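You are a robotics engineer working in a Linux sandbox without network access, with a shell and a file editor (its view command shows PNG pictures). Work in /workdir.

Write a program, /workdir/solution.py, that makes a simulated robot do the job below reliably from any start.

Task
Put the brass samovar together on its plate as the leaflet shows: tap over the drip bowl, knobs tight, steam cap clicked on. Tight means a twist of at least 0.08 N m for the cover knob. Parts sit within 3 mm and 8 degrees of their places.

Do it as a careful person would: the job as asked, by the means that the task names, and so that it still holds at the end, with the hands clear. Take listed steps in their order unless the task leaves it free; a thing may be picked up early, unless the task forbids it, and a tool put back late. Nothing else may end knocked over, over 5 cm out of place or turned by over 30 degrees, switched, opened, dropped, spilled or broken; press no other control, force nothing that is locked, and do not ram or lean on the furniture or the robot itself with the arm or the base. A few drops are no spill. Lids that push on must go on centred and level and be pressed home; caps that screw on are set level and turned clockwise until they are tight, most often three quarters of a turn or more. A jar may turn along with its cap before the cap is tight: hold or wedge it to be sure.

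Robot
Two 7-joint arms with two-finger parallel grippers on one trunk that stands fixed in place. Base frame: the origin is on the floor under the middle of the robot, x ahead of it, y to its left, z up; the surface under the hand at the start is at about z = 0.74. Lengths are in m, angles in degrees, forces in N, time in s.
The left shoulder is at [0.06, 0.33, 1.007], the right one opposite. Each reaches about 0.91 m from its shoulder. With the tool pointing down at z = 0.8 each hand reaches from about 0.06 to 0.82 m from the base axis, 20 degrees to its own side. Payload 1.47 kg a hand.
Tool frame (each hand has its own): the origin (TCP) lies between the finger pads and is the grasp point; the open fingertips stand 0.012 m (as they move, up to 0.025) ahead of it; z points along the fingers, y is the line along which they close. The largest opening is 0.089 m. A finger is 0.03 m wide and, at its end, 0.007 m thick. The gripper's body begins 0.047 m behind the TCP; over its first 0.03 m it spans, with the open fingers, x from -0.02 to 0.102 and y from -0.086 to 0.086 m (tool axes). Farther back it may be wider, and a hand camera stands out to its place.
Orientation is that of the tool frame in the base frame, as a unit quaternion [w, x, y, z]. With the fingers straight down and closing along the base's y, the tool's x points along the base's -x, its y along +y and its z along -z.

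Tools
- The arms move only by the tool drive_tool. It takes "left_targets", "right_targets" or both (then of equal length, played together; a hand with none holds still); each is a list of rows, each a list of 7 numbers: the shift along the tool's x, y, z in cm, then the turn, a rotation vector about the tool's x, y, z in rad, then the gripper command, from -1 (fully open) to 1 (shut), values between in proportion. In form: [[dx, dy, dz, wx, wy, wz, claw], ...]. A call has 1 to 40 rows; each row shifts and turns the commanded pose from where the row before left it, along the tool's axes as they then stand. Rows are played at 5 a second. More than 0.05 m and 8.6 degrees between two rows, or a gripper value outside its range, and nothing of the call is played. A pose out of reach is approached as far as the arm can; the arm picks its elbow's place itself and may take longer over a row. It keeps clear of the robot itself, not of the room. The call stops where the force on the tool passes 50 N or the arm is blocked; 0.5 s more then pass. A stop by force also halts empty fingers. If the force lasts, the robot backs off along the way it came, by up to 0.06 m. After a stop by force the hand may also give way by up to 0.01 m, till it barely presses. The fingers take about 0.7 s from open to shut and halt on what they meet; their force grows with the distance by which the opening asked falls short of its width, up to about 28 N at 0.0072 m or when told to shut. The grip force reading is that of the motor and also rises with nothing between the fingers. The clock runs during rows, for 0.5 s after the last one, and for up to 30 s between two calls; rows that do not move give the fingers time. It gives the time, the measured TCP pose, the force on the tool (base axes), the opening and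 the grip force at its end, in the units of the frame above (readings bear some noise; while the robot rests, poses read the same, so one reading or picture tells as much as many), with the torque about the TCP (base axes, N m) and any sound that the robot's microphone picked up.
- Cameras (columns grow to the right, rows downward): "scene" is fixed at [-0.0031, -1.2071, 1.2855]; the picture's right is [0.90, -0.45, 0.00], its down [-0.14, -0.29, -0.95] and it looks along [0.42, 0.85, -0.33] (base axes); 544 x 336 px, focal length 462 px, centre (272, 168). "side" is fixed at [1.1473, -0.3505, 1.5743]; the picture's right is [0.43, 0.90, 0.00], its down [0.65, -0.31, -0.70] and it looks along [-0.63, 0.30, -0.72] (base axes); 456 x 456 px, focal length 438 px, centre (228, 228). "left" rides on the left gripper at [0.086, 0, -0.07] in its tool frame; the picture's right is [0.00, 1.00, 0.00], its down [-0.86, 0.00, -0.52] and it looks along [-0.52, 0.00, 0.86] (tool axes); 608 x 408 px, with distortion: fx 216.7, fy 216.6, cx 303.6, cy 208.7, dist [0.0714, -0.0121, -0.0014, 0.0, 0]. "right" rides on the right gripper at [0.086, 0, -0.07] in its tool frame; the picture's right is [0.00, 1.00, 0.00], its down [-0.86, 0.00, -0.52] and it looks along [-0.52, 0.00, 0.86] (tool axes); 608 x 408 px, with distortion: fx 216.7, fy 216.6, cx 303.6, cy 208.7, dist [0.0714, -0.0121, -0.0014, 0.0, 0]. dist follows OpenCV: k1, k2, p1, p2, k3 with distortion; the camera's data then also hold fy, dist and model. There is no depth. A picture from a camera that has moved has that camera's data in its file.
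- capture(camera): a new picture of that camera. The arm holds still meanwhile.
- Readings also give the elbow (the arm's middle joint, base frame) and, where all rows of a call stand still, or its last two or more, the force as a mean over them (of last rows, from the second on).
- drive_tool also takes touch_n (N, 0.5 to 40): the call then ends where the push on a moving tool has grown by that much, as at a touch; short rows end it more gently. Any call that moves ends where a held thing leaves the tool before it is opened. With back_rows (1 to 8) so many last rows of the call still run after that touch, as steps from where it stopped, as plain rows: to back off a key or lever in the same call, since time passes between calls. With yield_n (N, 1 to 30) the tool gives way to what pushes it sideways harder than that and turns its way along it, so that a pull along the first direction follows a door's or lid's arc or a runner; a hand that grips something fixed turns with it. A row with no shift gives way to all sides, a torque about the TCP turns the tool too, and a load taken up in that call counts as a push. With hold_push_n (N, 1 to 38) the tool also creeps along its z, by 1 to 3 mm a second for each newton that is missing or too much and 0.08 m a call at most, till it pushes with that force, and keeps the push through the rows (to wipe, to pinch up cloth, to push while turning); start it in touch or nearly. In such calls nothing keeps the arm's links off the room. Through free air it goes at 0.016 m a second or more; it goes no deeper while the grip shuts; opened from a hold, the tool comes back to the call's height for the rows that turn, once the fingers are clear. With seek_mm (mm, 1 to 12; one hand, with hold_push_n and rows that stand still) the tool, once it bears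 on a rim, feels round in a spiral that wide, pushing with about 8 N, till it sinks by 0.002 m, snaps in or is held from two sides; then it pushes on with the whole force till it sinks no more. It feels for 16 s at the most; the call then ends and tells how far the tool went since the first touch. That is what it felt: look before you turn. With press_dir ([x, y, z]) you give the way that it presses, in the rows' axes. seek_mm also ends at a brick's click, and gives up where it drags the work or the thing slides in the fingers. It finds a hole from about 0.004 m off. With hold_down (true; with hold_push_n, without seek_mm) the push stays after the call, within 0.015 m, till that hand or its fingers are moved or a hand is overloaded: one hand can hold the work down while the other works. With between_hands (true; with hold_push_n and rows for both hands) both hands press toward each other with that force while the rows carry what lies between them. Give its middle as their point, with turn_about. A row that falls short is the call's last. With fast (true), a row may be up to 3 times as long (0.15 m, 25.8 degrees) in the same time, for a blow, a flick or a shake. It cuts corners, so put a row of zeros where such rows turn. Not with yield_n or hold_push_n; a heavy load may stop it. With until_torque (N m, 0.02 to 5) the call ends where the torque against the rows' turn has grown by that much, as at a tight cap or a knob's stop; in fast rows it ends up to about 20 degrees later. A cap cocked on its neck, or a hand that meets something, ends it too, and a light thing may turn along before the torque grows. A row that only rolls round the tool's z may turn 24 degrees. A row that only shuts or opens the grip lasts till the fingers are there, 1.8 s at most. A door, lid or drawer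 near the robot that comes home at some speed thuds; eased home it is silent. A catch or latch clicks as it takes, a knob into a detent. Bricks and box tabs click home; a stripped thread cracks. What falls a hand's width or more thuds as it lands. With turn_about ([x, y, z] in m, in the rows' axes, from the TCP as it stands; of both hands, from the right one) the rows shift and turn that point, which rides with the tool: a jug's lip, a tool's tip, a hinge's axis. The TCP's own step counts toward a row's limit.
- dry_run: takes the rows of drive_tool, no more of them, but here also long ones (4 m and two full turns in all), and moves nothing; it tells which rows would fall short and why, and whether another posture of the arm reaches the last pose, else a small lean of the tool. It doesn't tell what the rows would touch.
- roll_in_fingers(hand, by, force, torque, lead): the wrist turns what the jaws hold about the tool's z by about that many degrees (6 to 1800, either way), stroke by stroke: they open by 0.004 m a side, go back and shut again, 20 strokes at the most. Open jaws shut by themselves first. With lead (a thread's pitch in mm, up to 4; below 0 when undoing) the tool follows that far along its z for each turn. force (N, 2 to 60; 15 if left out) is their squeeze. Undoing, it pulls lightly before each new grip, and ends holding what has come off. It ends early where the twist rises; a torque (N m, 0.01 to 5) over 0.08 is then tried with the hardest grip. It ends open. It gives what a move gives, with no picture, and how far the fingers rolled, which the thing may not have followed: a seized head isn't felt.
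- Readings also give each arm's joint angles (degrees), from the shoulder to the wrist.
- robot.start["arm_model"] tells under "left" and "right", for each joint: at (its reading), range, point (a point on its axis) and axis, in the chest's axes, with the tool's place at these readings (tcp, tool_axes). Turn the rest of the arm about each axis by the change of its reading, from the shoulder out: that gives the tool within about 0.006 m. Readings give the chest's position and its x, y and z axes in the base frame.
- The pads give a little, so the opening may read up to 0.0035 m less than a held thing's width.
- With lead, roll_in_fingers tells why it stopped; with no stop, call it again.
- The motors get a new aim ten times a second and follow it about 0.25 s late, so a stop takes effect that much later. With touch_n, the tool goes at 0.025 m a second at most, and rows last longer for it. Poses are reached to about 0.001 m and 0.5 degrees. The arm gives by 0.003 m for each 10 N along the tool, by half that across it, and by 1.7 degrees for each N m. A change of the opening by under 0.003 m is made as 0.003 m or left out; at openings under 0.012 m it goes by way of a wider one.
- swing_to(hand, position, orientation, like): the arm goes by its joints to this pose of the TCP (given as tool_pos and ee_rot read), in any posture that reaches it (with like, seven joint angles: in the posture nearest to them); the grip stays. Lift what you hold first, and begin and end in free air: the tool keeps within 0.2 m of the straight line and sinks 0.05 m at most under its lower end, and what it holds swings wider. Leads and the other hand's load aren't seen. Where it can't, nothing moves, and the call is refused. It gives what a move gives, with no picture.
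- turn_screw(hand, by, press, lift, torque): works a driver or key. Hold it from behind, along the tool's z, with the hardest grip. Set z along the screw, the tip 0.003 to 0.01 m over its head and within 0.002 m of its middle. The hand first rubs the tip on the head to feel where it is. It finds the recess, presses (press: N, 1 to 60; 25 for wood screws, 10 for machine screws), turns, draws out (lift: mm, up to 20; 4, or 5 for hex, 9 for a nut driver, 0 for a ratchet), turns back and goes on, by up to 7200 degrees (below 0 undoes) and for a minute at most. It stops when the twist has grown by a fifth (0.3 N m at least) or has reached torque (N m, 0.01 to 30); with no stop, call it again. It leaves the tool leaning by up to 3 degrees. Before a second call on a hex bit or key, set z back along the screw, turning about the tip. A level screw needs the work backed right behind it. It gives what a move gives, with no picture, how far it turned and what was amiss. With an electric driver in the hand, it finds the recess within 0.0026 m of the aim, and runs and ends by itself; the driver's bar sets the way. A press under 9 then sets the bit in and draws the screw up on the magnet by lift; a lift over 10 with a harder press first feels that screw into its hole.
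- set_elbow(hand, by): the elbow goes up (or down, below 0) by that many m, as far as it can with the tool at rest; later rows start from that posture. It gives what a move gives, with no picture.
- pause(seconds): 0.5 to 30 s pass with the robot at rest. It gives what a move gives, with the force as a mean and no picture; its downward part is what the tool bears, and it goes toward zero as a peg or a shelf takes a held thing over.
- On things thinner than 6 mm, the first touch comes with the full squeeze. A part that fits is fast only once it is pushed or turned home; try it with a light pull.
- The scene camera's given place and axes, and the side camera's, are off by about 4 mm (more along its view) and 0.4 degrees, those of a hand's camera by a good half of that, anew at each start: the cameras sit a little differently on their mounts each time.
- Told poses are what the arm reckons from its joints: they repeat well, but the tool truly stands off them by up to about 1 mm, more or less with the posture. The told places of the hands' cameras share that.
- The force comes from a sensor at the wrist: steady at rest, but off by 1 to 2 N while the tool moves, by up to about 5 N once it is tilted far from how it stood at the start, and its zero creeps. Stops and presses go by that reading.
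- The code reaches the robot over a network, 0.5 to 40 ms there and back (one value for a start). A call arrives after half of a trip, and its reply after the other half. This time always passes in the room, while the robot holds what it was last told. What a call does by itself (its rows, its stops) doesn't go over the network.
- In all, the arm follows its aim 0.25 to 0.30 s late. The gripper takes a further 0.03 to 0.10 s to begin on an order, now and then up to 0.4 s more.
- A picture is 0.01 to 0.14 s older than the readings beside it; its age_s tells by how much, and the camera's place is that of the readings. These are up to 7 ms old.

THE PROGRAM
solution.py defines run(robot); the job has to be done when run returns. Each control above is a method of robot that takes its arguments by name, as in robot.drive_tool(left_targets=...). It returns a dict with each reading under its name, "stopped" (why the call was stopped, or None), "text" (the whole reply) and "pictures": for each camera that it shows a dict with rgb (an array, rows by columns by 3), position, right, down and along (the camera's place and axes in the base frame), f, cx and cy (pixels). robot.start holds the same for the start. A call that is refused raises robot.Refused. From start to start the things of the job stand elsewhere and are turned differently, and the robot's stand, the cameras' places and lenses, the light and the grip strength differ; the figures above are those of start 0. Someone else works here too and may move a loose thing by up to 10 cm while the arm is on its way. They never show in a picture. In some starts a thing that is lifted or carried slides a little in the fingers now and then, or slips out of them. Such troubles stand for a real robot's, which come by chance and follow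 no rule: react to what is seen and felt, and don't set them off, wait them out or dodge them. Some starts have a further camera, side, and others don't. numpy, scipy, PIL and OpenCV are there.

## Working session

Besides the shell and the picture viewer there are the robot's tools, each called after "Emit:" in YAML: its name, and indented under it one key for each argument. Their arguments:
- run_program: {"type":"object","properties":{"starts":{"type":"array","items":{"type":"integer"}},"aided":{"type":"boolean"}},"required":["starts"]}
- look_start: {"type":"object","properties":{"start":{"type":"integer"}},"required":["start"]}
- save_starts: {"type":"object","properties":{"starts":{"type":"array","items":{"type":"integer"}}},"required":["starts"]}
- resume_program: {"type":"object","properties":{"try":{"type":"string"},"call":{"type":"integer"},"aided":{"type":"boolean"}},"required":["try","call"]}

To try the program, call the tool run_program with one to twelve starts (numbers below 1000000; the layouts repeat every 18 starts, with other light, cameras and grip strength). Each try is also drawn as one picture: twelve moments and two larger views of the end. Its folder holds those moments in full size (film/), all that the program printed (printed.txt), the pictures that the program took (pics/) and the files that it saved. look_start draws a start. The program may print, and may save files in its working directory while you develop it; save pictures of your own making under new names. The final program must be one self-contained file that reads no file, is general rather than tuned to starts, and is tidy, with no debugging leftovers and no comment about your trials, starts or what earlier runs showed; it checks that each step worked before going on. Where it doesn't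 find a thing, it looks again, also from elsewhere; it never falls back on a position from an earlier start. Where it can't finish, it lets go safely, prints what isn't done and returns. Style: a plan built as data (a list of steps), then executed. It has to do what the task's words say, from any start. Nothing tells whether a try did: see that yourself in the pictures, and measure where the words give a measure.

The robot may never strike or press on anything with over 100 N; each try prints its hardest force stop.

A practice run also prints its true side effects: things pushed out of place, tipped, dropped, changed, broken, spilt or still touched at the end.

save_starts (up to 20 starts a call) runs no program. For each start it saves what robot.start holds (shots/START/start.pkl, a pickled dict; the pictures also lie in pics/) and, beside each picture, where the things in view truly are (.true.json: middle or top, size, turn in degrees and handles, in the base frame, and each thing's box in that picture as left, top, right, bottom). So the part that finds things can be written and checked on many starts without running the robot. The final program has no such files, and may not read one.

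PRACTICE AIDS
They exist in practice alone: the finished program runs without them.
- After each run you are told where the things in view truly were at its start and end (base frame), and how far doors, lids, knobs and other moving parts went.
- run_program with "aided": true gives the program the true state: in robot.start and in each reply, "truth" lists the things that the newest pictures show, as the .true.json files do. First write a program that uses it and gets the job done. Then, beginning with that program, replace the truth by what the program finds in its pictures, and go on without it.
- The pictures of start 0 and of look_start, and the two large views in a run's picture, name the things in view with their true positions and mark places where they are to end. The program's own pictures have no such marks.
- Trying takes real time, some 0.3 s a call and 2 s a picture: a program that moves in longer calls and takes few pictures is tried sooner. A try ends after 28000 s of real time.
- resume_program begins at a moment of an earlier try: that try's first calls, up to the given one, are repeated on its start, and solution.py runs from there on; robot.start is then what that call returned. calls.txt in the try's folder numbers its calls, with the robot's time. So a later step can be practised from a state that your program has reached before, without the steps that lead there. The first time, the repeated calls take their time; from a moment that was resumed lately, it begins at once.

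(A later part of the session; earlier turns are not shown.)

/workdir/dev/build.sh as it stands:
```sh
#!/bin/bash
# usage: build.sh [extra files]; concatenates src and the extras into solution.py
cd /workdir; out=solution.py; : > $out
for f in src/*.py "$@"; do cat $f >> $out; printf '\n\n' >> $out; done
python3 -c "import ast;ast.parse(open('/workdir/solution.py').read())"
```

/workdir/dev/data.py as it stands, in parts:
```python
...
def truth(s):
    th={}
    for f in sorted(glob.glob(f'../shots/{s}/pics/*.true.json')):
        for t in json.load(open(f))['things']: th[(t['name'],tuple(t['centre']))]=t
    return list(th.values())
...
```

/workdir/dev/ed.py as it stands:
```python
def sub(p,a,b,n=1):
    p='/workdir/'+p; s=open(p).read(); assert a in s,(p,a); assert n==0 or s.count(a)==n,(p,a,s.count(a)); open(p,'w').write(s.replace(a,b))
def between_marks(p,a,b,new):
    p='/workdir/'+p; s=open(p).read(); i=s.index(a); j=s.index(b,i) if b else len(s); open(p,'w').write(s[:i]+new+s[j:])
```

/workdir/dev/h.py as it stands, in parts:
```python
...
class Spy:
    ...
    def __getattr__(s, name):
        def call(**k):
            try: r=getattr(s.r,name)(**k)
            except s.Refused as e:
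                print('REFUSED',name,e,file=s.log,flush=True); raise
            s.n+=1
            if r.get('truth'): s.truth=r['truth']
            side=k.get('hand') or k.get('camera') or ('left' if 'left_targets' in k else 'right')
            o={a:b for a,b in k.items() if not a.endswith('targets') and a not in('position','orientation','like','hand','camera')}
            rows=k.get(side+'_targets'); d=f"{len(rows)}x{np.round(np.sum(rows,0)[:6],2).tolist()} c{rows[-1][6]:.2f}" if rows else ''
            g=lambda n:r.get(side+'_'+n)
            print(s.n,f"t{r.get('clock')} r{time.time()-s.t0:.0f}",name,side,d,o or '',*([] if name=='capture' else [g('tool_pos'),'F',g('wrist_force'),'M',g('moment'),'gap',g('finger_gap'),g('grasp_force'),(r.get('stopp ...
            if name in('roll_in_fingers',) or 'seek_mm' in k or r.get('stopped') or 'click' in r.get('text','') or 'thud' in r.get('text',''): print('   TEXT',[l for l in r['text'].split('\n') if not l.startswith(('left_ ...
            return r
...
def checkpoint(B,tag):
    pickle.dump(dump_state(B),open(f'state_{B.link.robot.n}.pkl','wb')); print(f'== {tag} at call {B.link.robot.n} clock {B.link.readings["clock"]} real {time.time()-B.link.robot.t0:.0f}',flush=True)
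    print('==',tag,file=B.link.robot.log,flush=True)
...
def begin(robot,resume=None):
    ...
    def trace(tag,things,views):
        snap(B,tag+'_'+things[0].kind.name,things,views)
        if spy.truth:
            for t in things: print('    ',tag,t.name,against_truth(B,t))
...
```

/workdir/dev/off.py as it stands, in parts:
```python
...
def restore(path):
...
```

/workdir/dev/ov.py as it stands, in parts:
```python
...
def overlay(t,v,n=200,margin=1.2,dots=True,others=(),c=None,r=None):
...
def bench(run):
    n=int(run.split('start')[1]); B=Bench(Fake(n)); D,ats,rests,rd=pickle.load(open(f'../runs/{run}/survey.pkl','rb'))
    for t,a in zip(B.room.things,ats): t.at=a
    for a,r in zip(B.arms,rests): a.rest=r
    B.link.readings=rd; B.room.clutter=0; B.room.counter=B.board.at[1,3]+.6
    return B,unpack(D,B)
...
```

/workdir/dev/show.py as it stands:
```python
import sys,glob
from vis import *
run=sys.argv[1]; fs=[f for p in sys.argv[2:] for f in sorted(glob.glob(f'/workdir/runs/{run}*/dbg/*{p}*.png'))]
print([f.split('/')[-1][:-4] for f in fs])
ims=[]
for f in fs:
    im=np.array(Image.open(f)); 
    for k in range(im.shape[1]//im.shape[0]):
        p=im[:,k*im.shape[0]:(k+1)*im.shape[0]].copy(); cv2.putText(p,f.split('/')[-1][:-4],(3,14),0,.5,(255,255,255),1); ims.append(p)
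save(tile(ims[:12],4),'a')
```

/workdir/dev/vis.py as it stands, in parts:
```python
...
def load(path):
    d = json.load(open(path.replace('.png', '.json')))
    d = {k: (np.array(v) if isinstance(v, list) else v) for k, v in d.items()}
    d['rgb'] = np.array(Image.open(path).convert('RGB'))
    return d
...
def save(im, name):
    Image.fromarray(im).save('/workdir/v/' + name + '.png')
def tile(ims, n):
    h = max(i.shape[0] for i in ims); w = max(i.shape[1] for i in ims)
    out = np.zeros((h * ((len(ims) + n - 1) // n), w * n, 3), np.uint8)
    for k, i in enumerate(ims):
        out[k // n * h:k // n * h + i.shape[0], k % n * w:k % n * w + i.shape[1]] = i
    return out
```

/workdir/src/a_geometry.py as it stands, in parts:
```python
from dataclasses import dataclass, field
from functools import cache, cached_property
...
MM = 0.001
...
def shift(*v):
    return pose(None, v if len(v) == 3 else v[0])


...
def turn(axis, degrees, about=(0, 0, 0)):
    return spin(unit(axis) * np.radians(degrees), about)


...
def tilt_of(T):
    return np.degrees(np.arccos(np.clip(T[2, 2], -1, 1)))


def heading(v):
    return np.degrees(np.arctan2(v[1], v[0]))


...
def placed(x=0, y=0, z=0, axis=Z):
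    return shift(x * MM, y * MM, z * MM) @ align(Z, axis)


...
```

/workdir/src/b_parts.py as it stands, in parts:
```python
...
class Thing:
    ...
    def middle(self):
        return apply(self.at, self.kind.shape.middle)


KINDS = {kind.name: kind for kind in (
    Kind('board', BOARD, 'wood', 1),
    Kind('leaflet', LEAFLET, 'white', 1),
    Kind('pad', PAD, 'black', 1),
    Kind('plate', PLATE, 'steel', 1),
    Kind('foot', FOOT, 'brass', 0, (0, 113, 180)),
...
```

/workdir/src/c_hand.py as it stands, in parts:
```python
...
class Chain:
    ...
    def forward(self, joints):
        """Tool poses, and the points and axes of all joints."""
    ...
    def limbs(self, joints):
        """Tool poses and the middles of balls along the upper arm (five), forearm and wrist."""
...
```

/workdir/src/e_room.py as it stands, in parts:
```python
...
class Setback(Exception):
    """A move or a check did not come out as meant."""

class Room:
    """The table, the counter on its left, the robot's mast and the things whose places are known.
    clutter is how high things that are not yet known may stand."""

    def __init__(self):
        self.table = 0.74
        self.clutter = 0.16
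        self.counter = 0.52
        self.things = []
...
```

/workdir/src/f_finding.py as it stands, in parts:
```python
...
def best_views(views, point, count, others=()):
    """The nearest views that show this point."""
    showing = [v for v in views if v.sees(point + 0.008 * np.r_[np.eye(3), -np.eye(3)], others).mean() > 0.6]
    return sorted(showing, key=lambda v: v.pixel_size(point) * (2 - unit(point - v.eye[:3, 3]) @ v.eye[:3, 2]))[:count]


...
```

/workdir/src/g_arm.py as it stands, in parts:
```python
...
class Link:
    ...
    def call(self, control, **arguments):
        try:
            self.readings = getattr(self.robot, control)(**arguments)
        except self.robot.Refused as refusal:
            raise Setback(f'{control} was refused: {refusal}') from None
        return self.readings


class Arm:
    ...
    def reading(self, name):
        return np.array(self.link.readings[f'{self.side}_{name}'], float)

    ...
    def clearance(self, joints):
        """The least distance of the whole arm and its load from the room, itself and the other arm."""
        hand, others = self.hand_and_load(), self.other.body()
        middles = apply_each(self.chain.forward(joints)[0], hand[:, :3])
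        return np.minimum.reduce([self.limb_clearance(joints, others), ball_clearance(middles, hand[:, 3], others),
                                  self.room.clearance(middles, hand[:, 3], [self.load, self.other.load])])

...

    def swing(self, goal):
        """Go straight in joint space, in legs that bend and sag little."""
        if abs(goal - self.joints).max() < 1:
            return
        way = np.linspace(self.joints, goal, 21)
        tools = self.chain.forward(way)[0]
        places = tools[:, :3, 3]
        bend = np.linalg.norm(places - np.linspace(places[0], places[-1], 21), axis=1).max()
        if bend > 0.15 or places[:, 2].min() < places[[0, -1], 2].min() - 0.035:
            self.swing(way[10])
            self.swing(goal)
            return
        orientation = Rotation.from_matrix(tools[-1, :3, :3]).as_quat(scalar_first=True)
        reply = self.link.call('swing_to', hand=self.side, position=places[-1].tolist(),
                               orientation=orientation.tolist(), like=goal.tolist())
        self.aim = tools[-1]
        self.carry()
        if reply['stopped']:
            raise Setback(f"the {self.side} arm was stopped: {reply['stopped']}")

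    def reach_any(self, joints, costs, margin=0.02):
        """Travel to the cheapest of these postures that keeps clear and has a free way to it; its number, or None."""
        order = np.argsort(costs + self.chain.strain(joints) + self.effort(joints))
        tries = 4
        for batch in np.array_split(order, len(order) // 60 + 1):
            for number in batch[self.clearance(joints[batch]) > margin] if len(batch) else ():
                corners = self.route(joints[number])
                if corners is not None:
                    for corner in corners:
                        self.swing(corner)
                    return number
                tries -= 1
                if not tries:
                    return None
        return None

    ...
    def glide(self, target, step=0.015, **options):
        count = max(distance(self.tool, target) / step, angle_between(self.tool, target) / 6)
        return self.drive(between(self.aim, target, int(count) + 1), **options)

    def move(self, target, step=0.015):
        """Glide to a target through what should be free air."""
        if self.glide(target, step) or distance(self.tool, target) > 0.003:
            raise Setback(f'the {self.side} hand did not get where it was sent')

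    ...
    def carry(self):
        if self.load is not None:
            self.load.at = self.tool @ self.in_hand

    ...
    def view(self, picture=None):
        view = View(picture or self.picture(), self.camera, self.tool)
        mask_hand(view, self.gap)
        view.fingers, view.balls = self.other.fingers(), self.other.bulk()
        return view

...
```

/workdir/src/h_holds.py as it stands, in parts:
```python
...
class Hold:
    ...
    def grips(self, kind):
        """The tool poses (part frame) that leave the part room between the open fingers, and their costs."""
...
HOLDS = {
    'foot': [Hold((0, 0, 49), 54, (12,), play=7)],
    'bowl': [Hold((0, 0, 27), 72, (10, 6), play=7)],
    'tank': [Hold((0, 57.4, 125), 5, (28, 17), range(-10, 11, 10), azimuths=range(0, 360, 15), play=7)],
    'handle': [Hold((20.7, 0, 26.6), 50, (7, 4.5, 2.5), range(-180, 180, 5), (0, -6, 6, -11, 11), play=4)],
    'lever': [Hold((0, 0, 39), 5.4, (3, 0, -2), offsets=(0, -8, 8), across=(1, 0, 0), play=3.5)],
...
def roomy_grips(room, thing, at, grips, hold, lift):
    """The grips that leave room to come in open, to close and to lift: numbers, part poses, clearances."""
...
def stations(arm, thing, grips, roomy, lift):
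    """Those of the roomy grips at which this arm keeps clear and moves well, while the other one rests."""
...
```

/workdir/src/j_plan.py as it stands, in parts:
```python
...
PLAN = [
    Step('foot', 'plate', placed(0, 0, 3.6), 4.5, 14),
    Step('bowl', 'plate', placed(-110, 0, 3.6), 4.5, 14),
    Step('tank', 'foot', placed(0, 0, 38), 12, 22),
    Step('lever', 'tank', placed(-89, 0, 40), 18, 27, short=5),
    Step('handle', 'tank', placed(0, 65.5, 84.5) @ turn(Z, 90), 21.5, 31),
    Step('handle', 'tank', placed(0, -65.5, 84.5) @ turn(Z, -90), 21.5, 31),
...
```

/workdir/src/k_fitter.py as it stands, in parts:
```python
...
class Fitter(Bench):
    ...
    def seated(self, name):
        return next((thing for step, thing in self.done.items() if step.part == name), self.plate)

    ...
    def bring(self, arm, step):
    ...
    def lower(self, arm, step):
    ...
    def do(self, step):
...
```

Emit:
resume_program:
  try: "009_start8"
  call: 117
  aided: true

```text
start 8: the program ran to its end; ended at 362 s after 91 calls; force stops 0; side effects: none; picture: runs/012_start8/film.png
truly, at the start (base frame, m): keyhole plate middle [0.583, 0.03, 0.757], turned -90.0 degrees; samovar foot middle [0.463, 0.181, 0.777], turned 75.0 degrees; drip bowl middle [0.47, 0.305, 0.769], turned -90.0 degrees; samovar tank middle [0.73, 0.242, 0.814], turned -36.0 degrees; tap lever middle [0.636, 0.436, 0.777], turned 100.0 degrees; fire tube middle [0.629, 0.553, 0.76], turned 0.0 degrees; tank cover middle [0.495, -0.155, 0.763], turned -90.0 degrees; side handle middle [0.484, 0.458, 0.757], turned 22.0 degrees; side handle middle [0.475, -0.386, 0.757], turned 62.0 degrees; chimney crown middle [0.618, -0.154, 0.77], turned 149.0 degrees;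 little teapot middle [0.653, -0.36, 0.786], turned 143.0 degrees; little teapot top middle [0.801, 0.065, 0.755], turned -108.0 degrees; cover knob middle [0.698, -0.235, 0.762], turned 144.0 degrees; cover knob middle [0.594, -0.227, 0.762], turned 15.0 degrees; steam cap middle [0.463, -0.24, 0.76], turned -2.0 degrees; samovar parts board middle [0.58, 0.03, 0.756], turned -90.0 degrees
truly, at the end (base frame, m): keyhole plate middle [0.583, 0.03, 0.757], turned -90.0 degrees; samovar foot middle [0.63, 0.03, 0.781], turned 61.0 degrees; drip bowl middle [0.52, 0.03, 0.773], turned -27.0 degrees; samovar tank middle [0.602, 0.03, 0.857], turned -90.0 degrees; tap lever middle [0.54, 0.03, 0.86], turned 90.0 degrees; fire tube middle [0.629, 0.553, 0.76], turned 0.0 degrees; tank cover middle [0.495, -0.155, 0.763], turned -90.0 degrees; side handle middle [0.629, 0.109, 0.899], turned 90.0 degrees; side handle middle [0.63, -0.049, 0.899], turned -90.0 degrees; chimney crown middle [0.618, -0.154, 0.77], turned 149.0 degrees; little teapot middle [0.653, -0.36, 0.786], turned 143.0 degrees; little teapot top middle [0.801, 0.065, 0.755], turned -108.0 degrees; cover knob middle [0.696, -0.232, 0.763], turned 118.0 degrees; cover knob middle [0.597, -0.226, 0.763], turned 27.0 degrees; steam cap middle [0.465, -0.24, 0.76], turned -11.0 degrees; samovar parts board middle [0.58, 0.03, 0.756], turned -90.0 degrees
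tank 1 true-mine [-0.1 -0.8  0.5] tilt 0/0.2 yaw 1.0/0.6
seated [0.0005 0.     0.0004] 0.22415596619054262
== step 3 lever at call 144 clock 253.8 real 57
     take lever 1 true-mine [ 0.2 -0.6  0.1] tilt 0/0.1 yaw 190.0/9.0
merit [np.float64(0.47), np.float64(0.39)] [np.float64(0.54), np.float64(0.47)]
like 0.58
     sight lever 1 true-mine [-0.4  1.3 -3.1] tilt 1/1.8 yaw 181.0/-177.6
     sight tank 1 true-mine [ 0.2 -0.5  0.6] tilt 0/0.1 yaw 1.0/0.5
off [0.0027 2.6125] [-0.0012  0.0024 -0.0032]
like 0.55
     sight lever 1 true-mine [-0.4 -1.2  1.5] tilt 1/1.2 yaw 179.0/179.5
     sight tank 1 true-mine [ 0.3 -0.7  0.6] tilt 0/0.1 yaw 1.0/0.7
off [0.0021 1.6703] [ 0.0009 -0.0019  0.0044]
down False [-0.0002  0.0003  0.0045] [ 0.5 -0.1 -0.3]
     check lever 1 true-mine [-0.6  0.4 -1.6] tilt 0/0.3 yaw 181.0/0.6
seated [-0.0003 -0.0003  0.0026] 0.3006996129035318
== step 4 handle at call 166 clock 287.0 real 101
     take handle 2 true-mine [ 0.9 -0.1  0.4] tilt 43/42.6 yaw 112.0/21.7
merit [np.float64(0.63), np.float64(0.53)] [np.float64(0.67), np.float64(0.59)]
like 0.67
     sight handle 2 true-mine [-0.3 -0.3 -0.6] tilt 0/1.7 yaw 181.0/90.7
     sight tank 1 true-mine [-0.4 -1.4  0. ] tilt 0/0.3 yaw 1.0/0.7
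off [3.0000e-04 1.6464e+00] [0.0003 0.0002 0.0006]
down True [0.0001 0.0001 0.0043] [0.5 0.1 0.6]
     check handle 2 true-mine [-0.  -0.4  0.2] tilt 4/0.4 yaw 181.0/90.3
seated [0.0004 0.0005 0.003 ] 0.4457799653534379
== step 5 handle at call 189 clock 319.3 real 147
     take handle 1 true-mine [-0.9 -0.2  0.3] tilt 43/42.5 yaw 152.0/61.6
merit [np.float64(0.69), np.float64(0.89)] [np.float64(0.71), np.float64(0.82)]
like 0.77
     sight handle 1 true-mine [ 0.  -0.4  0.4] tilt 0/1.5 yaw 1.0/-89.9
     sight tank 1 true-mine [-0.1 -1.4 -0.3] tilt 0/0.4 yaw 1.0/-0.5
off [1.5000e-03 1.9208e+00] [-0.0015 -0.0002  0.0014]
down True [ 0.0003 -0.0005  0.0039] [0.1 0.1 0.9]
     check handle 1 true-mine [ 0.3 -1.  -0.7] tilt 3/0.4 yaw 0.0/-89.8
seated [0.0006 0.     0.0042] 0.3567981173000997
== step 6 tube at call 208 clock 362.0 real 228
Traceback (most recent call last):
  File "solution.py", line 1874, in run
    try: B.do(PLAN[k])
         ~~~~^^^^^^^^^
  File "solution.py", line 1772, in do
    transfer, thing = self.choose(step)
                      ~~~~~~~~~~~^^^^^^
  File "solution.py", line 1768, in choose
    raise Setback(f'no way to take the {step.part}')
<run_path>.Setback: no way to take the tube
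== end at call 208 clock 362.0 real 228
```

```bash
cd /workdir/dev; python3 - <<'E'
from ed import *
sub('src/j_plan.py','65.5, 84.5)','65.5, 88.4)',2); sub('src/j_plan.py','21.5, 31)','17.6, 27)',2); sub('src/j_plan.py','placed(-89, 0, 40)','placed(-89, 0, 40.5)')
E
cat > why.py <<'E'
from off import *
def why(B,t,st):
    goal=shift(0,0,st.short*MM)@B.goal(st); lift=(st.lift-st.short)*MM
    print(t.name,'tilt',round(tilt_of(t.at)),t.middle.round(3),'axis',t.at[:3,2].round(2))
    for h in HOLDS[t.kind.name]:
        g,c=h.grips(t.kind); lean=lambda n:sorted({round(heading((-g[k][2,2],-g[k][0,2]))) for k in n})
        lv=roomy_grips(B.room,t,goal,g,h,lift); tk=roomy_grips(B.room,t,t.at,g,h,.04)
        print(' hold',h.centre,len(g),'leave',lean(lv[0]),'take',lean(tk[0]),'both',len(set(lv[0])&set(tk[0])))
        for a in B.arms:
            s1=stations(a,t,g,tk,.04); s2=stations(a,t,g,lv,lift); print('   ',a.side,'take',lean(s1.grip),'leave',lean(s2.grip),'both',len(set(s1.grip)&set(s2.grip)))
if __name__=='__main__':
    B=restore(sys.argv[1]); st=PLAN[int(sys.argv[2])]
    for t in B.loose:
        if t.kind.name==st.part and t not in B.done.values(): why(B,t,st)
E
python3 why.py 012_start8/state_208.pkl 6; python3 show.py 012 lever handle
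```

```text
tube 1 tilt 90 [0.629 0.554 0.759] axis [ 0.01  1.   -0.  ]
 hold (0, 0, 118) 13 leave [-75, -60, -45, -30, -15, 0, 15, 30, 45, 60, 75] take [] both 0
    left take [] leave [-75, -60, -45, -30, -15, 0, 15, 30, 45, 60, 75] both 0
    right take [] leave [-75, -60, -45, -30, -15, 15, 30, 45, 60, 75] both 0
 hold (0, 0, 130) 13 leave [-75, -60, -45, -30, -15, 0, 15, 30, 45, 60, 75] take [] both 0
    left take [] leave [-75, -60, -45, -30, -15, 15, 30, 45, 60, 75] both 0
    right take [] leave [-75, -60, -45, -30, -15, 15, 30, 45, 60, 75] both 0
['151_take_lever', '158_sight_lever', '160_sight_lever', '166_check_lever', '173_take_handle', '182_sight_handle', '189_check_handle', '197_take_handle', '203_sight_handle', '208_check_handle']
```

View /workdir/v/a.png

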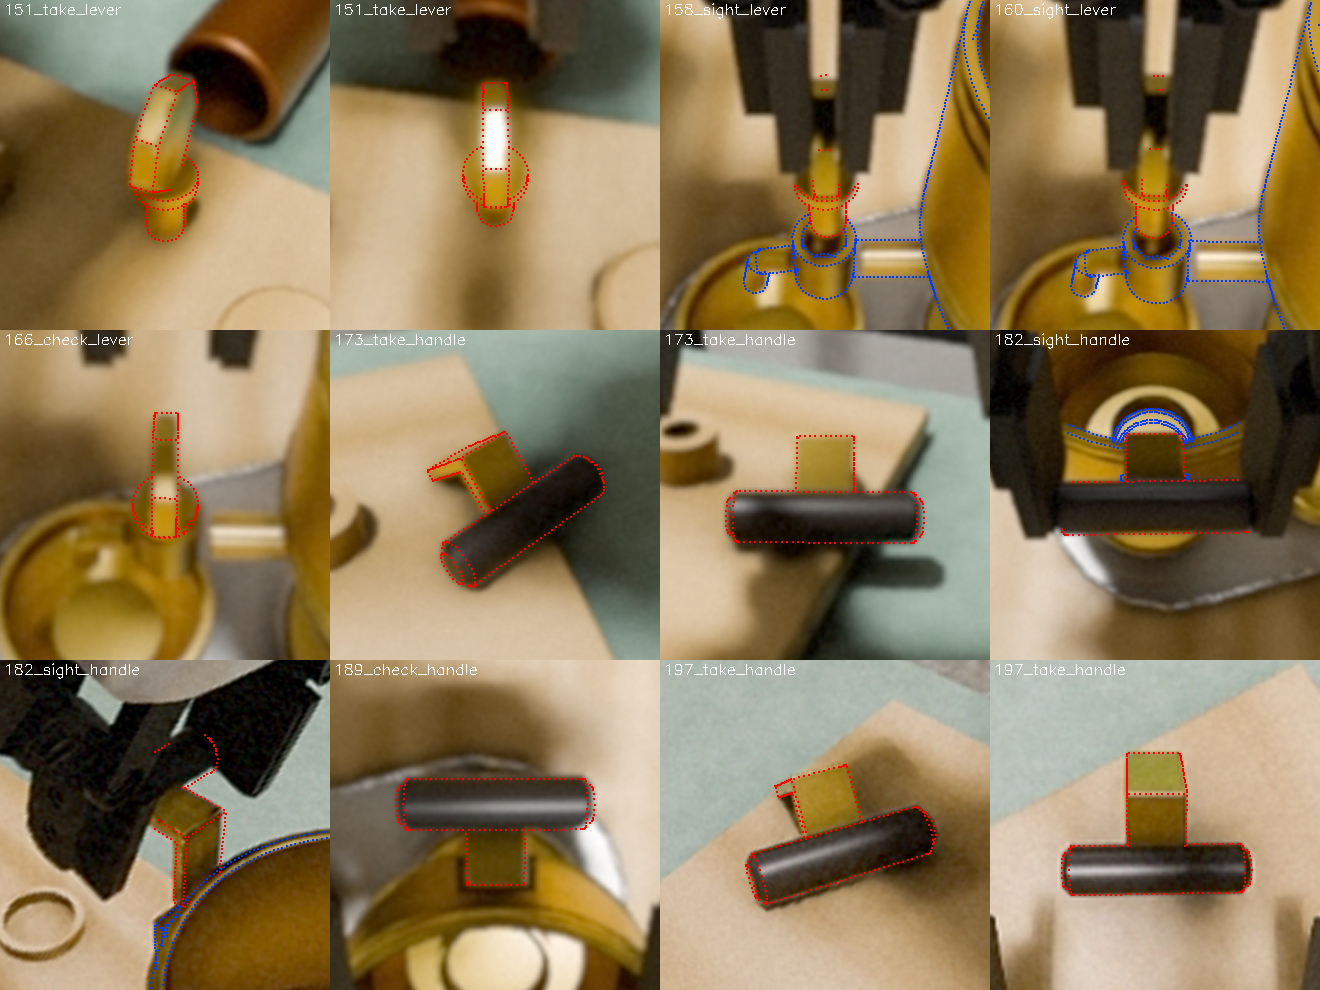

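```bash
cd /workdir/dev; cat > tmp.py <<'E'
from ov import *
ims=[]
for n in (8,3,10,15):
    B,V=bench(f'008_start{n}'); P=dict(pickle.load(open(f'../runs/008_start{n}/poses.pkl','rb'))); t=Thing('tube',KINDS['tube'],P['tube'])
    for v in best_views(V,t.middle,3): ims.append(overlay(t,v,330,1.1,False))
save(tile(ims,4),'a')
for n in range(18): print(n,[(t['tilt'],t['yaw'],t['centre']) for t in truth(n) if t['name']=='fire tube'][:1])
E
python3 tmp.py
```

```text
0 [(90, 0.0, [0.458, 0.52, 0.76])]
1 [(0, 51.0, [0.613, 0.35, 0.822])]
2 [(0, 148.0, [0.699, 0.33, 0.822])]
3 [(90, 179.0, [0.508, 0.673, 0.759])]
4 [(0, -81.0, [0.551, 0.394, 0.81])]
5 [(90, -180.0, [0.554, 0.57, 0.76])]
6 [(0, 0.0, [0.438, 0.552, 0.81])]
7 [(0, -26.0, [0.591, 0.316, 0.822])]
8 [(90, 0.0, [0.629, 0.553, 0.76])]
9 [(0, -37.0, [0.659, 0.482, 0.822])]
10 [(0, 174.0, [0.568, 0.417, 0.822])]
11 [(0, 24.0, [0.54, 0.364, 0.822])]
12 [(0, 139.0, [0.53, 0.375, 0.822])]
13 [(0, -94.0, [0.485, 0.282, 0.822])]
14 [(0, -100.0, [0.533, 0.391, 0.822])]
15 [(0, -35.0, [0.652, 0.413, 0.822])]
16 [(0, 168.0, [0.383, 0.41, 0.81])]
17 [(0, -56.0, [0.653, 0.284, 0.822])]
```

View /workdir/v/a.png

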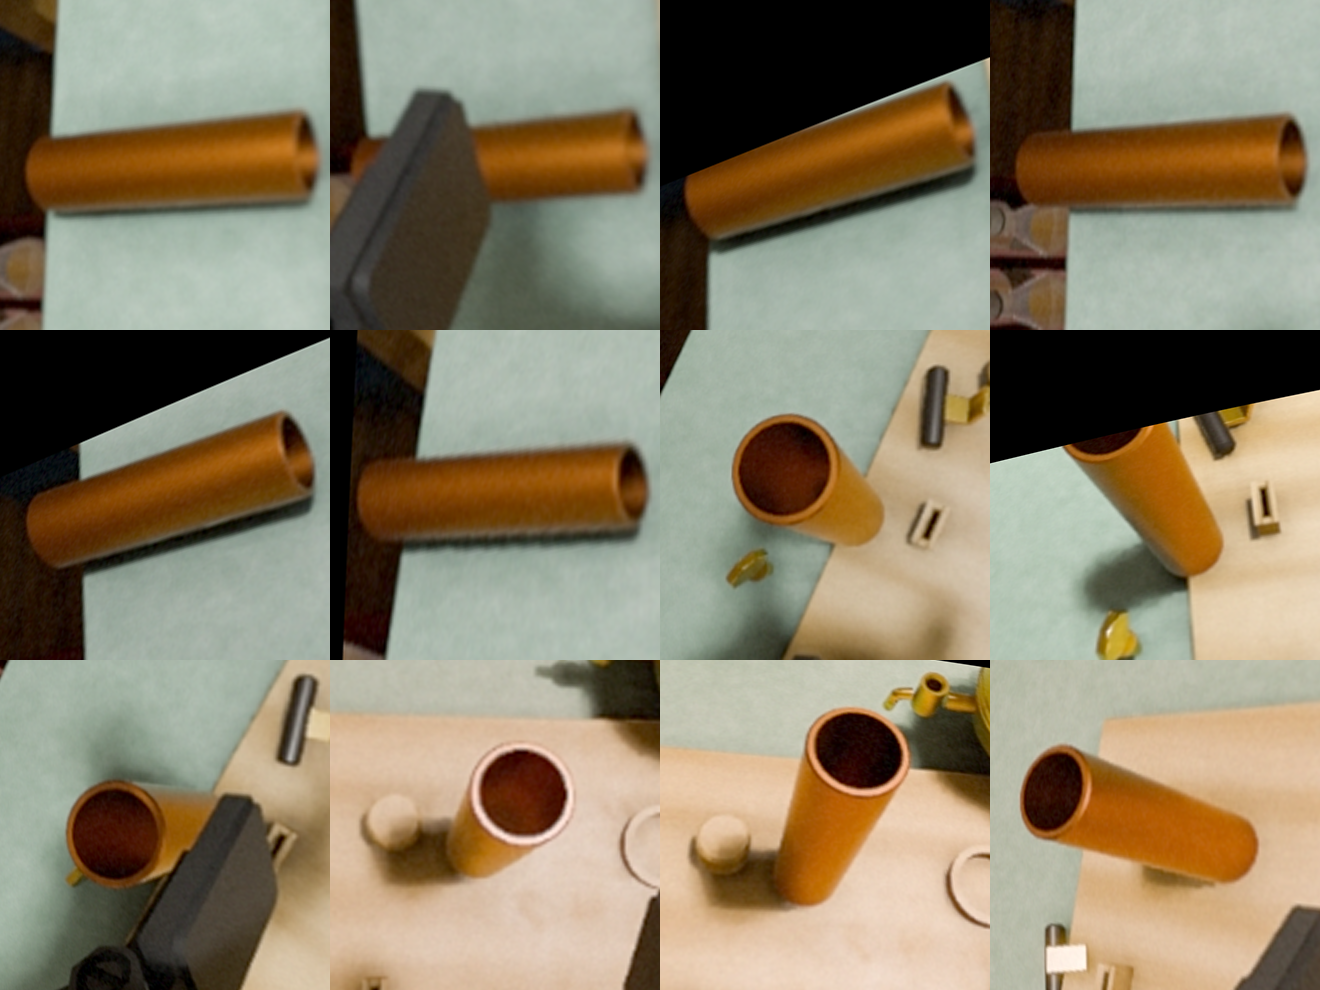

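```bash
cd /workdir; cat > dev/x1.py <<'E'
RESUME='012_start8/state_208.pkl'
STEPS=range(6,8)
def run(robot):
    B=begin(robot,RESUME)
    t=[t for t in B.loose if t.kind.name=='tube'][0]; t.at=t.at@turn(Y,180,(0,0,.07))
    for k in STEPS:
        checkpoint(B,f'step {k} {PLAN[k].part}')
        try: B.do(PLAN[k])
        except Exception: traceback.print_exc(file=sys.stdout); break
    checkpoint(B,'end')
E
dev/build.sh dev/h.py dev/x1.py
```

```text
(no output)
```

Emit:
resume_program:
  try: "012_start8"
  call: 208
  aided: true

```text
start 8: the program ran to its end; ended at 375 s after 5 calls; force stops 0; side effects: none; picture: runs/013_start8/film.png
truly, at the start (base frame, m): keyhole plate middle [0.583, 0.03, 0.757], turned -90.0 degrees; samovar foot middle [0.463, 0.181, 0.777], turned 75.0 degrees; drip bowl middle [0.47, 0.305, 0.769], turned -90.0 degrees; samovar tank middle [0.73, 0.242, 0.814], turned -36.0 degrees; tap lever middle [0.636, 0.436, 0.777], turned 100.0 degrees; fire tube middle [0.629, 0.553, 0.76], turned 0.0 degrees; tank cover middle [0.495, -0.155, 0.763], turned -90.0 degrees; side handle middle [0.484, 0.458, 0.757], turned 22.0 degrees; side handle middle [0.475, -0.386, 0.757], turned 62.0 degrees; chimney crown middle [0.618, -0.154, 0.77], turned 149.0 degrees; little teapot middle [0.653, -0.36, 0.786], turned 143.0 degrees; little teapot top middle [0.801, 0.065, 0.755], turned -108.0 degrees; cover knob middle [0.698, -0.235, 0.762], turned 144.0 degrees; cover knob middle [0.594, -0.227, 0.762], turned 15.0 degrees; steam cap middle [0.463, -0.24, 0.76], turned -2.0 degrees; samovar parts board middle [0.58, 0.03, 0.756], turned -90.0 degrees
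truly, at the end (base frame, m): keyhole plate middle [0.583, 0.03, 0.757], turned -90.0 degrees; samovar foot middle [0.63, 0.03, 0.781], turned 61.0 degrees; drip bowl middle [0.52, 0.03, 0.773], turned -27.0 degrees; samovar tank middle [0.602, 0.03, 0.857], turned -90.0 degrees; tap lever middle [0.54, 0.03, 0.86], turned 90.0 degrees; fire tube middle [0.629, 0.553, 0.76], turned 0.0 degrees; tank cover middle [0.495, -0.155, 0.763], turned -90.0 degrees; side handle middle [0.629, 0.109, 0.899], turned 90.0 degrees; side handle middle [0.63, -0.049, 0.899], turned -90.0 degrees; chimney crown middle [0.618, -0.154, 0.77], turned 149.0 degrees; little teapot middle [0.653, -0.36, 0.786], turned 143.0 degrees; little teapot top middle [0.801, 0.065, 0.755], turned -108.0 degrees; cover knob middle [0.696, -0.232, 0.763], turned 118.0 degrees; cover knob middle [0.597, -0.226, 0.763], turned 27.0 degrees; steam cap middle [0.465, -0.24, 0.76], turned -11.0 degrees; dill bunch middle [0.71, 0.751, 0.876], turned -85.0 degrees
== step 6 tube at call 208 clock 362.1 real 0
Traceback (most recent call last):
  File "solution.py", line 1872, in run
    try: B.do(PLAN[k])
         ~~~~^^^^^^^^^
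  File "solution.py", line 1777, in do
    transfer = self.transfers([arm], thing, step)[0]
               ~~~~~~~~~~~~~~~~~~~~~~~~~~~~~~~~~~^^^
IndexError: list index out of range
== end at call 213 clock 375.3 real 25
```

```bash
cd /workdir; cat > dev/x1.py <<'E'
RESUME='012_start8/state_208.pkl'
def run(robot):
    B=begin(robot,RESUME); PLAN[7].guide=None
    def finish(arm,step,hold): raise Setback('stop here')
    B.click=finish
    for k in (7,8):
        checkpoint(B,f'step {k} {PLAN[k].part}')
        try: B.do(PLAN[k])
        except Exception: traceback.print_exc(file=sys.stdout); break
    checkpoint(B,'end')
E
dev/build.sh dev/h.py dev/x1.py
```

```text
(no output)
```

Emit:
resume_program:
  try: "012_start8"
  call: 208
  aided: true

```text
start 8: the program ran to its end; ended at 413 s after 34 calls; force stops 0; side effects: picnic vent is still touched; picture: runs/014_start8/film.png
truly, at the start (base frame, m): keyhole plate middle [0.583, 0.03, 0.757], turned -90.0 degrees; samovar foot middle [0.463, 0.181, 0.777], turned 75.0 degrees; drip bowl middle [0.47, 0.305, 0.769], turned -90.0 degrees; samovar tank middle [0.73, 0.242, 0.814], turned -36.0 degrees; tap lever middle [0.636, 0.436, 0.777], turned 100.0 degrees; fire tube middle [0.629, 0.553, 0.76], turned 0.0 degrees; tank cover middle [0.495, -0.155, 0.763], turned -90.0 degrees; side handle middle [0.484, 0.458, 0.757], turned 22.0 degrees; side handle middle [0.475, -0.386, 0.757], turned 62.0 degrees; chimney crown middle [0.618, -0.154, 0.77], turned 149.0 degrees; little teapot middle [0.653, -0.36, 0.786], turned 143.0 degrees; little teapot top middle [0.801, 0.065, 0.755], turned -108.0 degrees; cover knob middle [0.698, -0.235, 0.762], turned 144.0 degrees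; cover knob middle [0.594, -0.227, 0.762], turned 15.0 degrees; steam cap middle [0.463, -0.24, 0.76], turned -2.0 degrees; samovar parts board middle [0.58, 0.03, 0.756], turned -90.0 degrees
truly, at the end (base frame, m): keyhole plate middle [0.583, 0.03, 0.757], turned -90.0 degrees; samovar foot middle [0.63, 0.03, 0.781], turned 61.0 degrees; drip bowl middle [0.52, 0.03, 0.773], turned -27.0 degrees; samovar tank middle [0.602, 0.03, 0.857], turned -90.0 degrees; tap lever middle [0.54, 0.03, 0.86], turned 90.0 degrees; fire tube middle [0.629, 0.553, 0.76], turned 0.0 degrees; tank cover middle [0.631, 0.032, 0.925], turned -90.0 degrees; side handle middle [0.629, 0.109, 0.899], turned 90.0 degrees; side handle middle [0.63, -0.049, 0.899], turned -90.0 degrees; chimney crown middle [0.618, -0.154, 0.77], turned 149.0 degrees; little teapot middle [0.653, -0.36, 0.786], turned 143.0 degrees; little teapot top middle [0.801, 0.065, 0.755], turned -108.0 degrees; cover knob middle [0.696, -0.232, 0.763], turned 118.0 degrees; cover knob middle [0.597, -0.226, 0.763], turned 27.0 degrees; steam cap middle [0.465, -0.24, 0.8], turned -11.0 degrees; samovar parts board middle [0.58, 0.03, 0.756], turned -90.0 degrees
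== step 7 cover at call 208 clock 362.1 real 0
     take cover 1 true-mine [-0.5 -0.4 -0.4] tilt 0/0.3 yaw 0.0/-0.1
merit [np.float64(0.81), np.float64(0.87)] [np.float64(0.82), np.float64(0.83)]
like 0.6
     sight cover 1 true-mine [-0.7 -0.3 -0.6] tilt 0/0.2 yaw -1.0/-0.6
     sight tank 1 true-mine [-0.6 -1.6 -0.3] tilt 0/0.2 yaw 0.0/0.4
off [0.0017 1.0822] [ 0.0011  0.0013 -0.0013]
down True [ 0.0001  0.0006 -0.0002] [0.2 0.8 0.3]
     check cover 1 true-mine [ 0.  -0.1 -0.9] tilt 0/0.2 yaw 0.0/0.2
seated [ 0.0002  0.0005 -0.0004] 0.21546004308901975
== step 8 cap at call 231 clock 400.4 real 86
     take cap 1 true-mine [-0.4 -0.4 -0.1] tilt 90/90.0 yaw 79.0/-170.3
merit [np.float64(0.69), np.float64(0.6)] [np.float64(0.62), np.float64(0.54)]
Traceback (most recent call last):
  File "solution.py", line 1872, in run
    try: B.do(PLAN[k])
         ~~~~^^^^^^^^^
  File "solution.py", line 1779, in do
    self.bring(arm, step)
    ~~~~~~~~~~^^^^^^^^^^^
  File "solution.py", line 1719, in bring
    if arm.reach_any(found.lifted, found.cost, 0.001) is None:
       ~~~~~~~~~~~~~^^^^^^^^^^^^^^^^^^^^^^^^^^^^^^^^^
  File "solution.py", line 1316, in reach_any
    self.swing(corner)
    ~~~~~~~~~~^^^^^^^^
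  File "solution.py", line 1300, in swing
    reply = self.link.call('swing_to', hand=self.side, position=places[-1].tolist(),
  File "solution.py", line 1153, in call
    raise Setback(f'{control} was refused: {refusal}') from None
<run_path>.Setback: swing_to was refused: it found no way there; nothing moved
== end at call 241 clock 413.4 real 111
```

```bash
cd /workdir/dev; tail -14 ../runs/014_start8/log.txt | cut -c1-200; cat > tmp.py <<'E'
from off import *
np.set_printoptions(suppress=True,linewidth=150)
B=restore('014_start8/state_241.pkl'); a=[a for a in B.arms if a.load][0]; print(a.side,a.joints,a.other.joints,a.chain.low,a.chain.high)
f=B.link.robot.swing_to
def g(**k): print(np.round(k['position'],3),np.round(k['like']),a.clearance(np.array([k['like']])),a.chain.limbs(np.array([k['like']]))[1][0,[4,10]].round(2).tolist()); return f(**k)
B.link.robot.swing_to=g
B.bring(a,PLAN[8])
E
python3 tmp.py
```

```text
231 tNone r86 capture right  
== step 8 cap
232 t402.6 r89 swing_to right   [0.6264, -0.0106, 1.0278] F [-0.1, 0.2, 0.2] M [-0.06, 0.0, 0.0] gap 0.0596 0.0  
233 t404.1 r92 swing_to right   [0.4815, -0.2829, 0.8328] F [-0.8, 0.4, -0.5] M [-0.07, -0.05, 0.02] gap 0.0596 0.0  
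234 tNone r94 capture right  
235 t405.8 r96 drive_tool right 1x[0.0, 0.0, 0.0, 0.0, 0.0, 0.0] c0.44  [0.4826, -0.2819, 0.8325] F [-0.4, 1.1, -0.2] M [-0.15, -0.03, 0.07] gap 0.0256 0.0  
236 t407.3 r98 swing_to right   [0.467, -0.2311, 0.8329] F [-0.2, 0.2, 0.2] M [-0.06, -0.05, -0.01] gap 0.0256 0.0  
237 tNone r100 capture right  
238 t408.8 r102 drive_tool right 3x[0.02, 0.02, 3.2, 0.0, -0.0, -0.0] c0.44  [0.467, -0.2313, 0.8006] F [-0.2, 0.3, -0.1] M [-0.06, -0.01, 0.02] gap 0.0256 0.1  
239 t410.1 r103 drive_tool right 4x[0.0, -0.0, 1.8, 0.0, 0.0, -0.0] c0.44 {'touch_n': 5} [0.4674, -0.2308, 0.7821] F [0.0, 0.3, 0.2] M [-0.06, 0.0, 0.0] gap 0.0256 0.1  
240 t411.1 r105 drive_tool right 1x[0.0, 0.0, 0.0, 0.0, 0.0, 0.0] c1.00  [0.4674, -0.2308, 0.7821] F [-0.2, 0.2, 0.1] M [-0.05, -0.02, 0.0] gap 0.0167 27.9  
241 t413.4 r109 drive_tool right 5x[-0.0, -0.0, -4.0, 0.0, 0.0, -0.0] c1.00  [0.4673, -0.2312, 0.8218] F [0.0, 0.0, -0.2] M [-0.02, 0.0, 0.0] gap 0.0167 27.7  
REFUSED swing_to it found no way there; nothing moved
== end
right [  5.5   4.5   8.1 138.5  -1.1  37.2 -64.2] [ -27.1  -49.   -12.8  136.5 -142.5  -66.8  146.6] [-175. -116. -175.   -3. -175.  -95. -175.] [175. 118. 175. 157. 175. 178. 175.]
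[0.564 0.007 0.988] [  51.   22.    4.  119. -107.   78.  141.] [0.03668341] [[0.16, -0.21, 1.26], [0.31, 0.02, 1.05]]
[0.566 0.038 0.959] [  52.   29.    5.  112. -106.   80.  142.] [0.00850979] [[0.17, -0.18, 1.24], [0.32, 0.06, 1.02]]
```

```bash
cd /workdir/dev; python3 - <<'E'
from ed import *
between_marks('src/g_arm.py','    def swing(self, goal):','    def reach_any','''    def swing(self, goal, splits=3):
        """Go straight in joint space, in legs that bend and sag little and that the robot accepts."""
        if abs(goal - self.joints).max() < 1:
            return
        way = np.linspace(self.joints, goal, 21)
        tools = self.chain.forward(way)[0]
        places = tools[:, :3, 3]
        bend = np.linalg.norm(places - np.linspace(places[0], places[-1], 21), axis=1).max()
        reply = None
        if not splits or bend < 0.15 and places[:, 2].min() > places[[0, -1], 2].min() - 0.035:
            orientation = Rotation.from_matrix(tools[-1, :3, :3]).as_quat(scalar_first=True)
            with suppress(Refusal):
                reply = self.link.call('swing_to', hand=self.side, position=places[-1].tolist(),
                                       orientation=orientation.tolist(), like=goal.tolist())
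        if reply is None:
            if not splits:
                raise Refusal(f'the {self.side} arm would not swing that way')
            self.swing(way[10], splits - 1)
            self.swing(goal, splits - 1)
            return
        self.aim = tools[-1]
        self.carry()
        if reply['stopped']:
            raise Setback(f"the {self.side} arm was stopped: {reply['stopped']}")

''')
sub('src/g_arm.py','''                    for corner in corners:
                        self.swing(corner)
                    return number
''','''                    with suppress(Refusal):
                        for corner in corners:
                            self.swing(corner)
                        return number
''')
sub('src/g_arm.py',"raise Setback(f'{control} was refused","raise Refusal(f'{control} was refused")
sub('src/e_room.py','''class Room:''','''class Refusal(Setback):
    """The robot declined a move."""


class Room:''')
sub('src/a_geometry.py','from dataclasses import dataclass, field','from contextlib import suppress\nfrom dataclasses import dataclass')
sub('dev/h.py',"print('REFUSED',name,e,","print('REFUSED',name,np.round(k.get('like',0)),e,")
sub('dev/h.py',"if name=='capture' else [g('tool_pos'),","if name=='capture' else [g('tool_pos'),*([np.round(g('joint angles')).astype(int).tolist()] if name=='swing_to' else []),")
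E
cd ..; cat > dev/x1.py <<'E'
RESUME='014_start8/state_241.pkl'
def run(robot):
    B=begin(robot,RESUME); a=B.arms[1]; st=PLAN[8]
    try:
        B.bring(a,st); checkpoint(B,'brought'); B.park=lambda arm:None; B.lower(a,st); checkpoint(B,'down')
        for k in range(12):
            a.glide(shift(0,0,-.001)@a.aim); print(k,(a.load.at-B.goal(st))[:3,3].round(4),a.reading('wrist_force'),a.reading('moment'),[l for l in B.link.readings['text'].split('\n') if not l.startswith(('left','right','chest','clock'))])
            if k%3==2: B.trace('press',[a.load,B.seated('cover')],[a.other.view()])
            if a.reading('wrist_force')[2]>22: break
    except Exception: traceback.print_exc(file=sys.stdout)
    checkpoint(B,'end')
E
dev/build.sh dev/h.py dev/x1.py
```

```text
(no output)
```

Emit:
resume_program:
  try: "014_start8"
  call: 241
  aided: true

```text
start 8: the program ran to its end; ended at 441 s after 26 calls; force stops 0; side effects: picnic cover is still touched; picnic vent is still touched; picture: runs/015_start8/film.png
truly, at the start (base frame, m): keyhole plate middle [0.583, 0.03, 0.757], turned -90.0 degrees; samovar foot middle [0.463, 0.181, 0.777], turned 75.0 degrees; drip bowl middle [0.47, 0.305, 0.769], turned -90.0 degrees; samovar tank middle [0.73, 0.242, 0.814], turned -36.0 degrees; tap lever middle [0.636, 0.436, 0.777], turned 100.0 degrees; fire tube middle [0.629, 0.553, 0.76], turned 0.0 degrees; tank cover middle [0.495, -0.155, 0.763], turned -90.0 degrees; side handle middle [0.484, 0.458, 0.757], turned 22.0 degrees; side handle middle [0.475, -0.386, 0.757], turned 62.0 degrees; chimney crown middle [0.618, -0.154, 0.77], turned 149.0 degrees; little teapot middle [0.653, -0.36, 0.786], turned 143.0 degrees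; little teapot top middle [0.801, 0.065, 0.755], turned -108.0 degrees; cover knob middle [0.698, -0.235, 0.762], turned 144.0 degrees; cover knob middle [0.594, -0.227, 0.762], turned 15.0 degrees; steam cap middle [0.463, -0.24, 0.76], turned -2.0 degrees; samovar parts board middle [0.58, 0.03, 0.756], turned -90.0 degrees
truly, at the end (base frame, m): keyhole plate middle [0.583, 0.03, 0.757], turned -90.0 degrees; samovar foot middle [0.63, 0.03, 0.781], turned 61.0 degrees; drip bowl middle [0.52, 0.03, 0.773], turned -27.0 degrees; samovar tank middle [0.601, 0.031, 0.857], turned -90.0 degrees; tap lever middle [0.539, 0.031, 0.858], turned 90.0 degrees; fire tube middle [0.629, 0.553, 0.76], turned 0.0 degrees; tank cover middle [0.628, 0.032, 0.926], turned -90.0 degrees; side handle middle [0.628, 0.11, 0.899], turned 90.0 degrees; side handle middle [0.627, -0.048, 0.9], turned -90.0 degrees; chimney crown middle [0.618, -0.154, 0.77], turned 149.0 degrees; little teapot middle [0.653, -0.36, 0.786], turned 143.0 degrees; little teapot top middle [0.801, 0.065, 0.755], turned -108.0 degrees; cover knob middle [0.696, -0.232, 0.763], turned 118.0 degrees; cover knob middle [0.597, -0.226, 0.763], turned 27.0 degrees; steam cap middle [0.589, 0.031, 0.936], turned -173.0 degrees; samovar parts board middle [0.58, 0.03, 0.756], turned -90.0 degrees
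== brought at call 244 clock 422.8 real 21
like 0.5
     sight cap 1 true-mine [ 2.1 -1.5 -2.4] tilt 1/1.5 yaw 268.0/164.6
     sight cover 1 true-mine [ 0.1  0.2 -0.8] tilt 0/0.6 yaw 0.0/0.2
off [0.0027 1.7918] [ 0.0027 -0.0006 -0.0025]
down True [ 0.0003 -0.0003  0.0111] [ 0.  -1.1  0. ]
== down at call 250 clock 432.1 real 44
0 [ 0.0003 -0.0002  0.0111] [-0.5 -1.3  1.7] [-0.06 -0.07  0.15] []
1 [ 0.0004 -0.0002  0.011 ] [-1.1 -1.3  3.6] [-0.07 -0.12  0.11] []
2 [0.0006 0.0002 0.0101] [-0.5 -1.6  6.1] [-0.08 -0.1   0.19] []
     press cap 1 true-mine [ 1.9 -0.9 -3. ] tilt 7/0.7 yaw -89.0/164.9
     press cover 1 true-mine [-0.9  0.2  0.2] tilt 0/0.6 yaw 0.0/0.2
3 [-0.0002  0.0003  0.0069] [-0.6 -1.5  7.3] [-0.07 -0.08  0.17] []
4 [-0.0001 -0.      0.0065] [-0.6 -1.7  7.6] [-0.08 -0.09  0.22] []
5 [0.0002 0.0005 0.005 ] [-1.1 -1.7  7.8] [-0.06 -0.08  0.2 ] []
     press cap 1 true-mine [ 1.3 -1.  -0.9] tilt 27/0.9 yaw -84.0/164.9
     press cover 1 true-mine [-3.9  1.2  0.2] tilt 2/0.6 yaw 0.0/0.2
6 [-0.0005  0.0008  0.0041] [-1.  -1.3  7.3] [-0.04 -0.09  0.17] []
7 [0.0008 0.0005 0.0039] [-0.7 -1.6  8.7] [-0.07 -0.14  0.15] []
8 [0.0008 0.0006 0.0038] [-0.5 -1.9  9.9] [-0.08 -0.15  0.15] []
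     press cap 1 true-mine [ 0.7 -1.2 -0.8] tilt 31/1.2 yaw -83.0/164.7
     press cover 1 true-mine [-2.9  1.2  0.2] tilt 2/0.6 yaw 0.0/0.2
9 [0.0009 0.0004 0.0038] [-0.5 -2.  10.2] [-0.1  -0.24  0.16] []
10 [0.0005 0.0006 0.0036] [-1.2 -1.7 15.8] [-0.1  -0.31  0.16] []
11 [0.0008 0.0002 0.0034] [-1.8 -1.4 21.2] [-0.11 -0.48  0.17] []
     press cap 1 true-mine [ 0.7 -0.8 -1.3] tilt 32/0.8 yaw -83.0/164.6
     press cover 1 true-mine [-2.9  0.2  0.2] tilt 2/0.6 yaw 0.0/0.2
== end at call 266 clock 441.1 real 81
```

```bash
cd /workdir/dev; head -12 ../runs/015_start8/log.txt | cut -c1-220; python3 show.py 015 cap
```

```text
REFUSED swing_to [  51.   22.    4.  119. -107.   78.  141.] it found no way there; nothing moved
242 t419.2 r12 swing_to right   [0.4946, -0.1955, 0.8427] [28, 13, 6, 128, -54, 58, 38] F [-0.7, -0.3, -0.2] M [0.01, -0.07, 0.08] gap 0.0167 28.0  
243 t421.9 r19 swing_to right   [0.5641, 0.0075, 0.988] [48, 22, 8, 118, -108, 79, 141] F [-0.5, -1.1, -0.2] M [-0.04, -0.02, 0.19] gap 0.0167 27.7  
244 t422.8 r21 swing_to right   [0.5661, 0.0381, 0.9593] [51, 29, 6, 112, -106, 81, 142] F [-0.4, -0.8, -0.3] M [-0.06, -0.05, 0.18] gap 0.0167 28.2  
== brought
245 tNone r23 capture right  
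246 t426.4 r29 swing_to left   [0.6359, 0.4938, 1.2739] [-14, -12, -4, 115, -41, 8, 104] F [0.5, 0.2, 0.3] M [-0.07, 0.07, -0.03] gap 0.058 0.1  
247 t429.1 r35 swing_to left   [0.5977, 0.0944, 1.011] [-2, 25, 6, 94, 62, 82, 62] F [0.4, -0.7, -0.2] M [0.02, 0.03, -0.07] gap 0.058 0.1  
248 tNone r36 capture left  
249 t430.9 r40 drive_tool right 4x[-0.83, 0.07, 0.27, 0.0, -0.01, 0.03] c1.00  [0.5691, 0.0361, 0.9518] F [-0.8, -1.4, 2.2] M [-0.06, -0.06, 0.16] gap 0.0167 28.1  
250 t432.1 r44 drive_tool right 8x[-1.36, 0.03, 0.01, -0.0, 0.0, 0.0] c1.00 {'touch_n': 3} [0.5692, 0.0361, 0.9515] F [0.0, -1.1, 0.0] M [-0.05, -0.08, 0.15] gap 0.0167 27.9 stopped in row 3 (right hand): the force on th
   TEXT []
['248_sight_cap', '254_press_cap', '258_press_cap', '262_press_cap', '266_press_cap']
```

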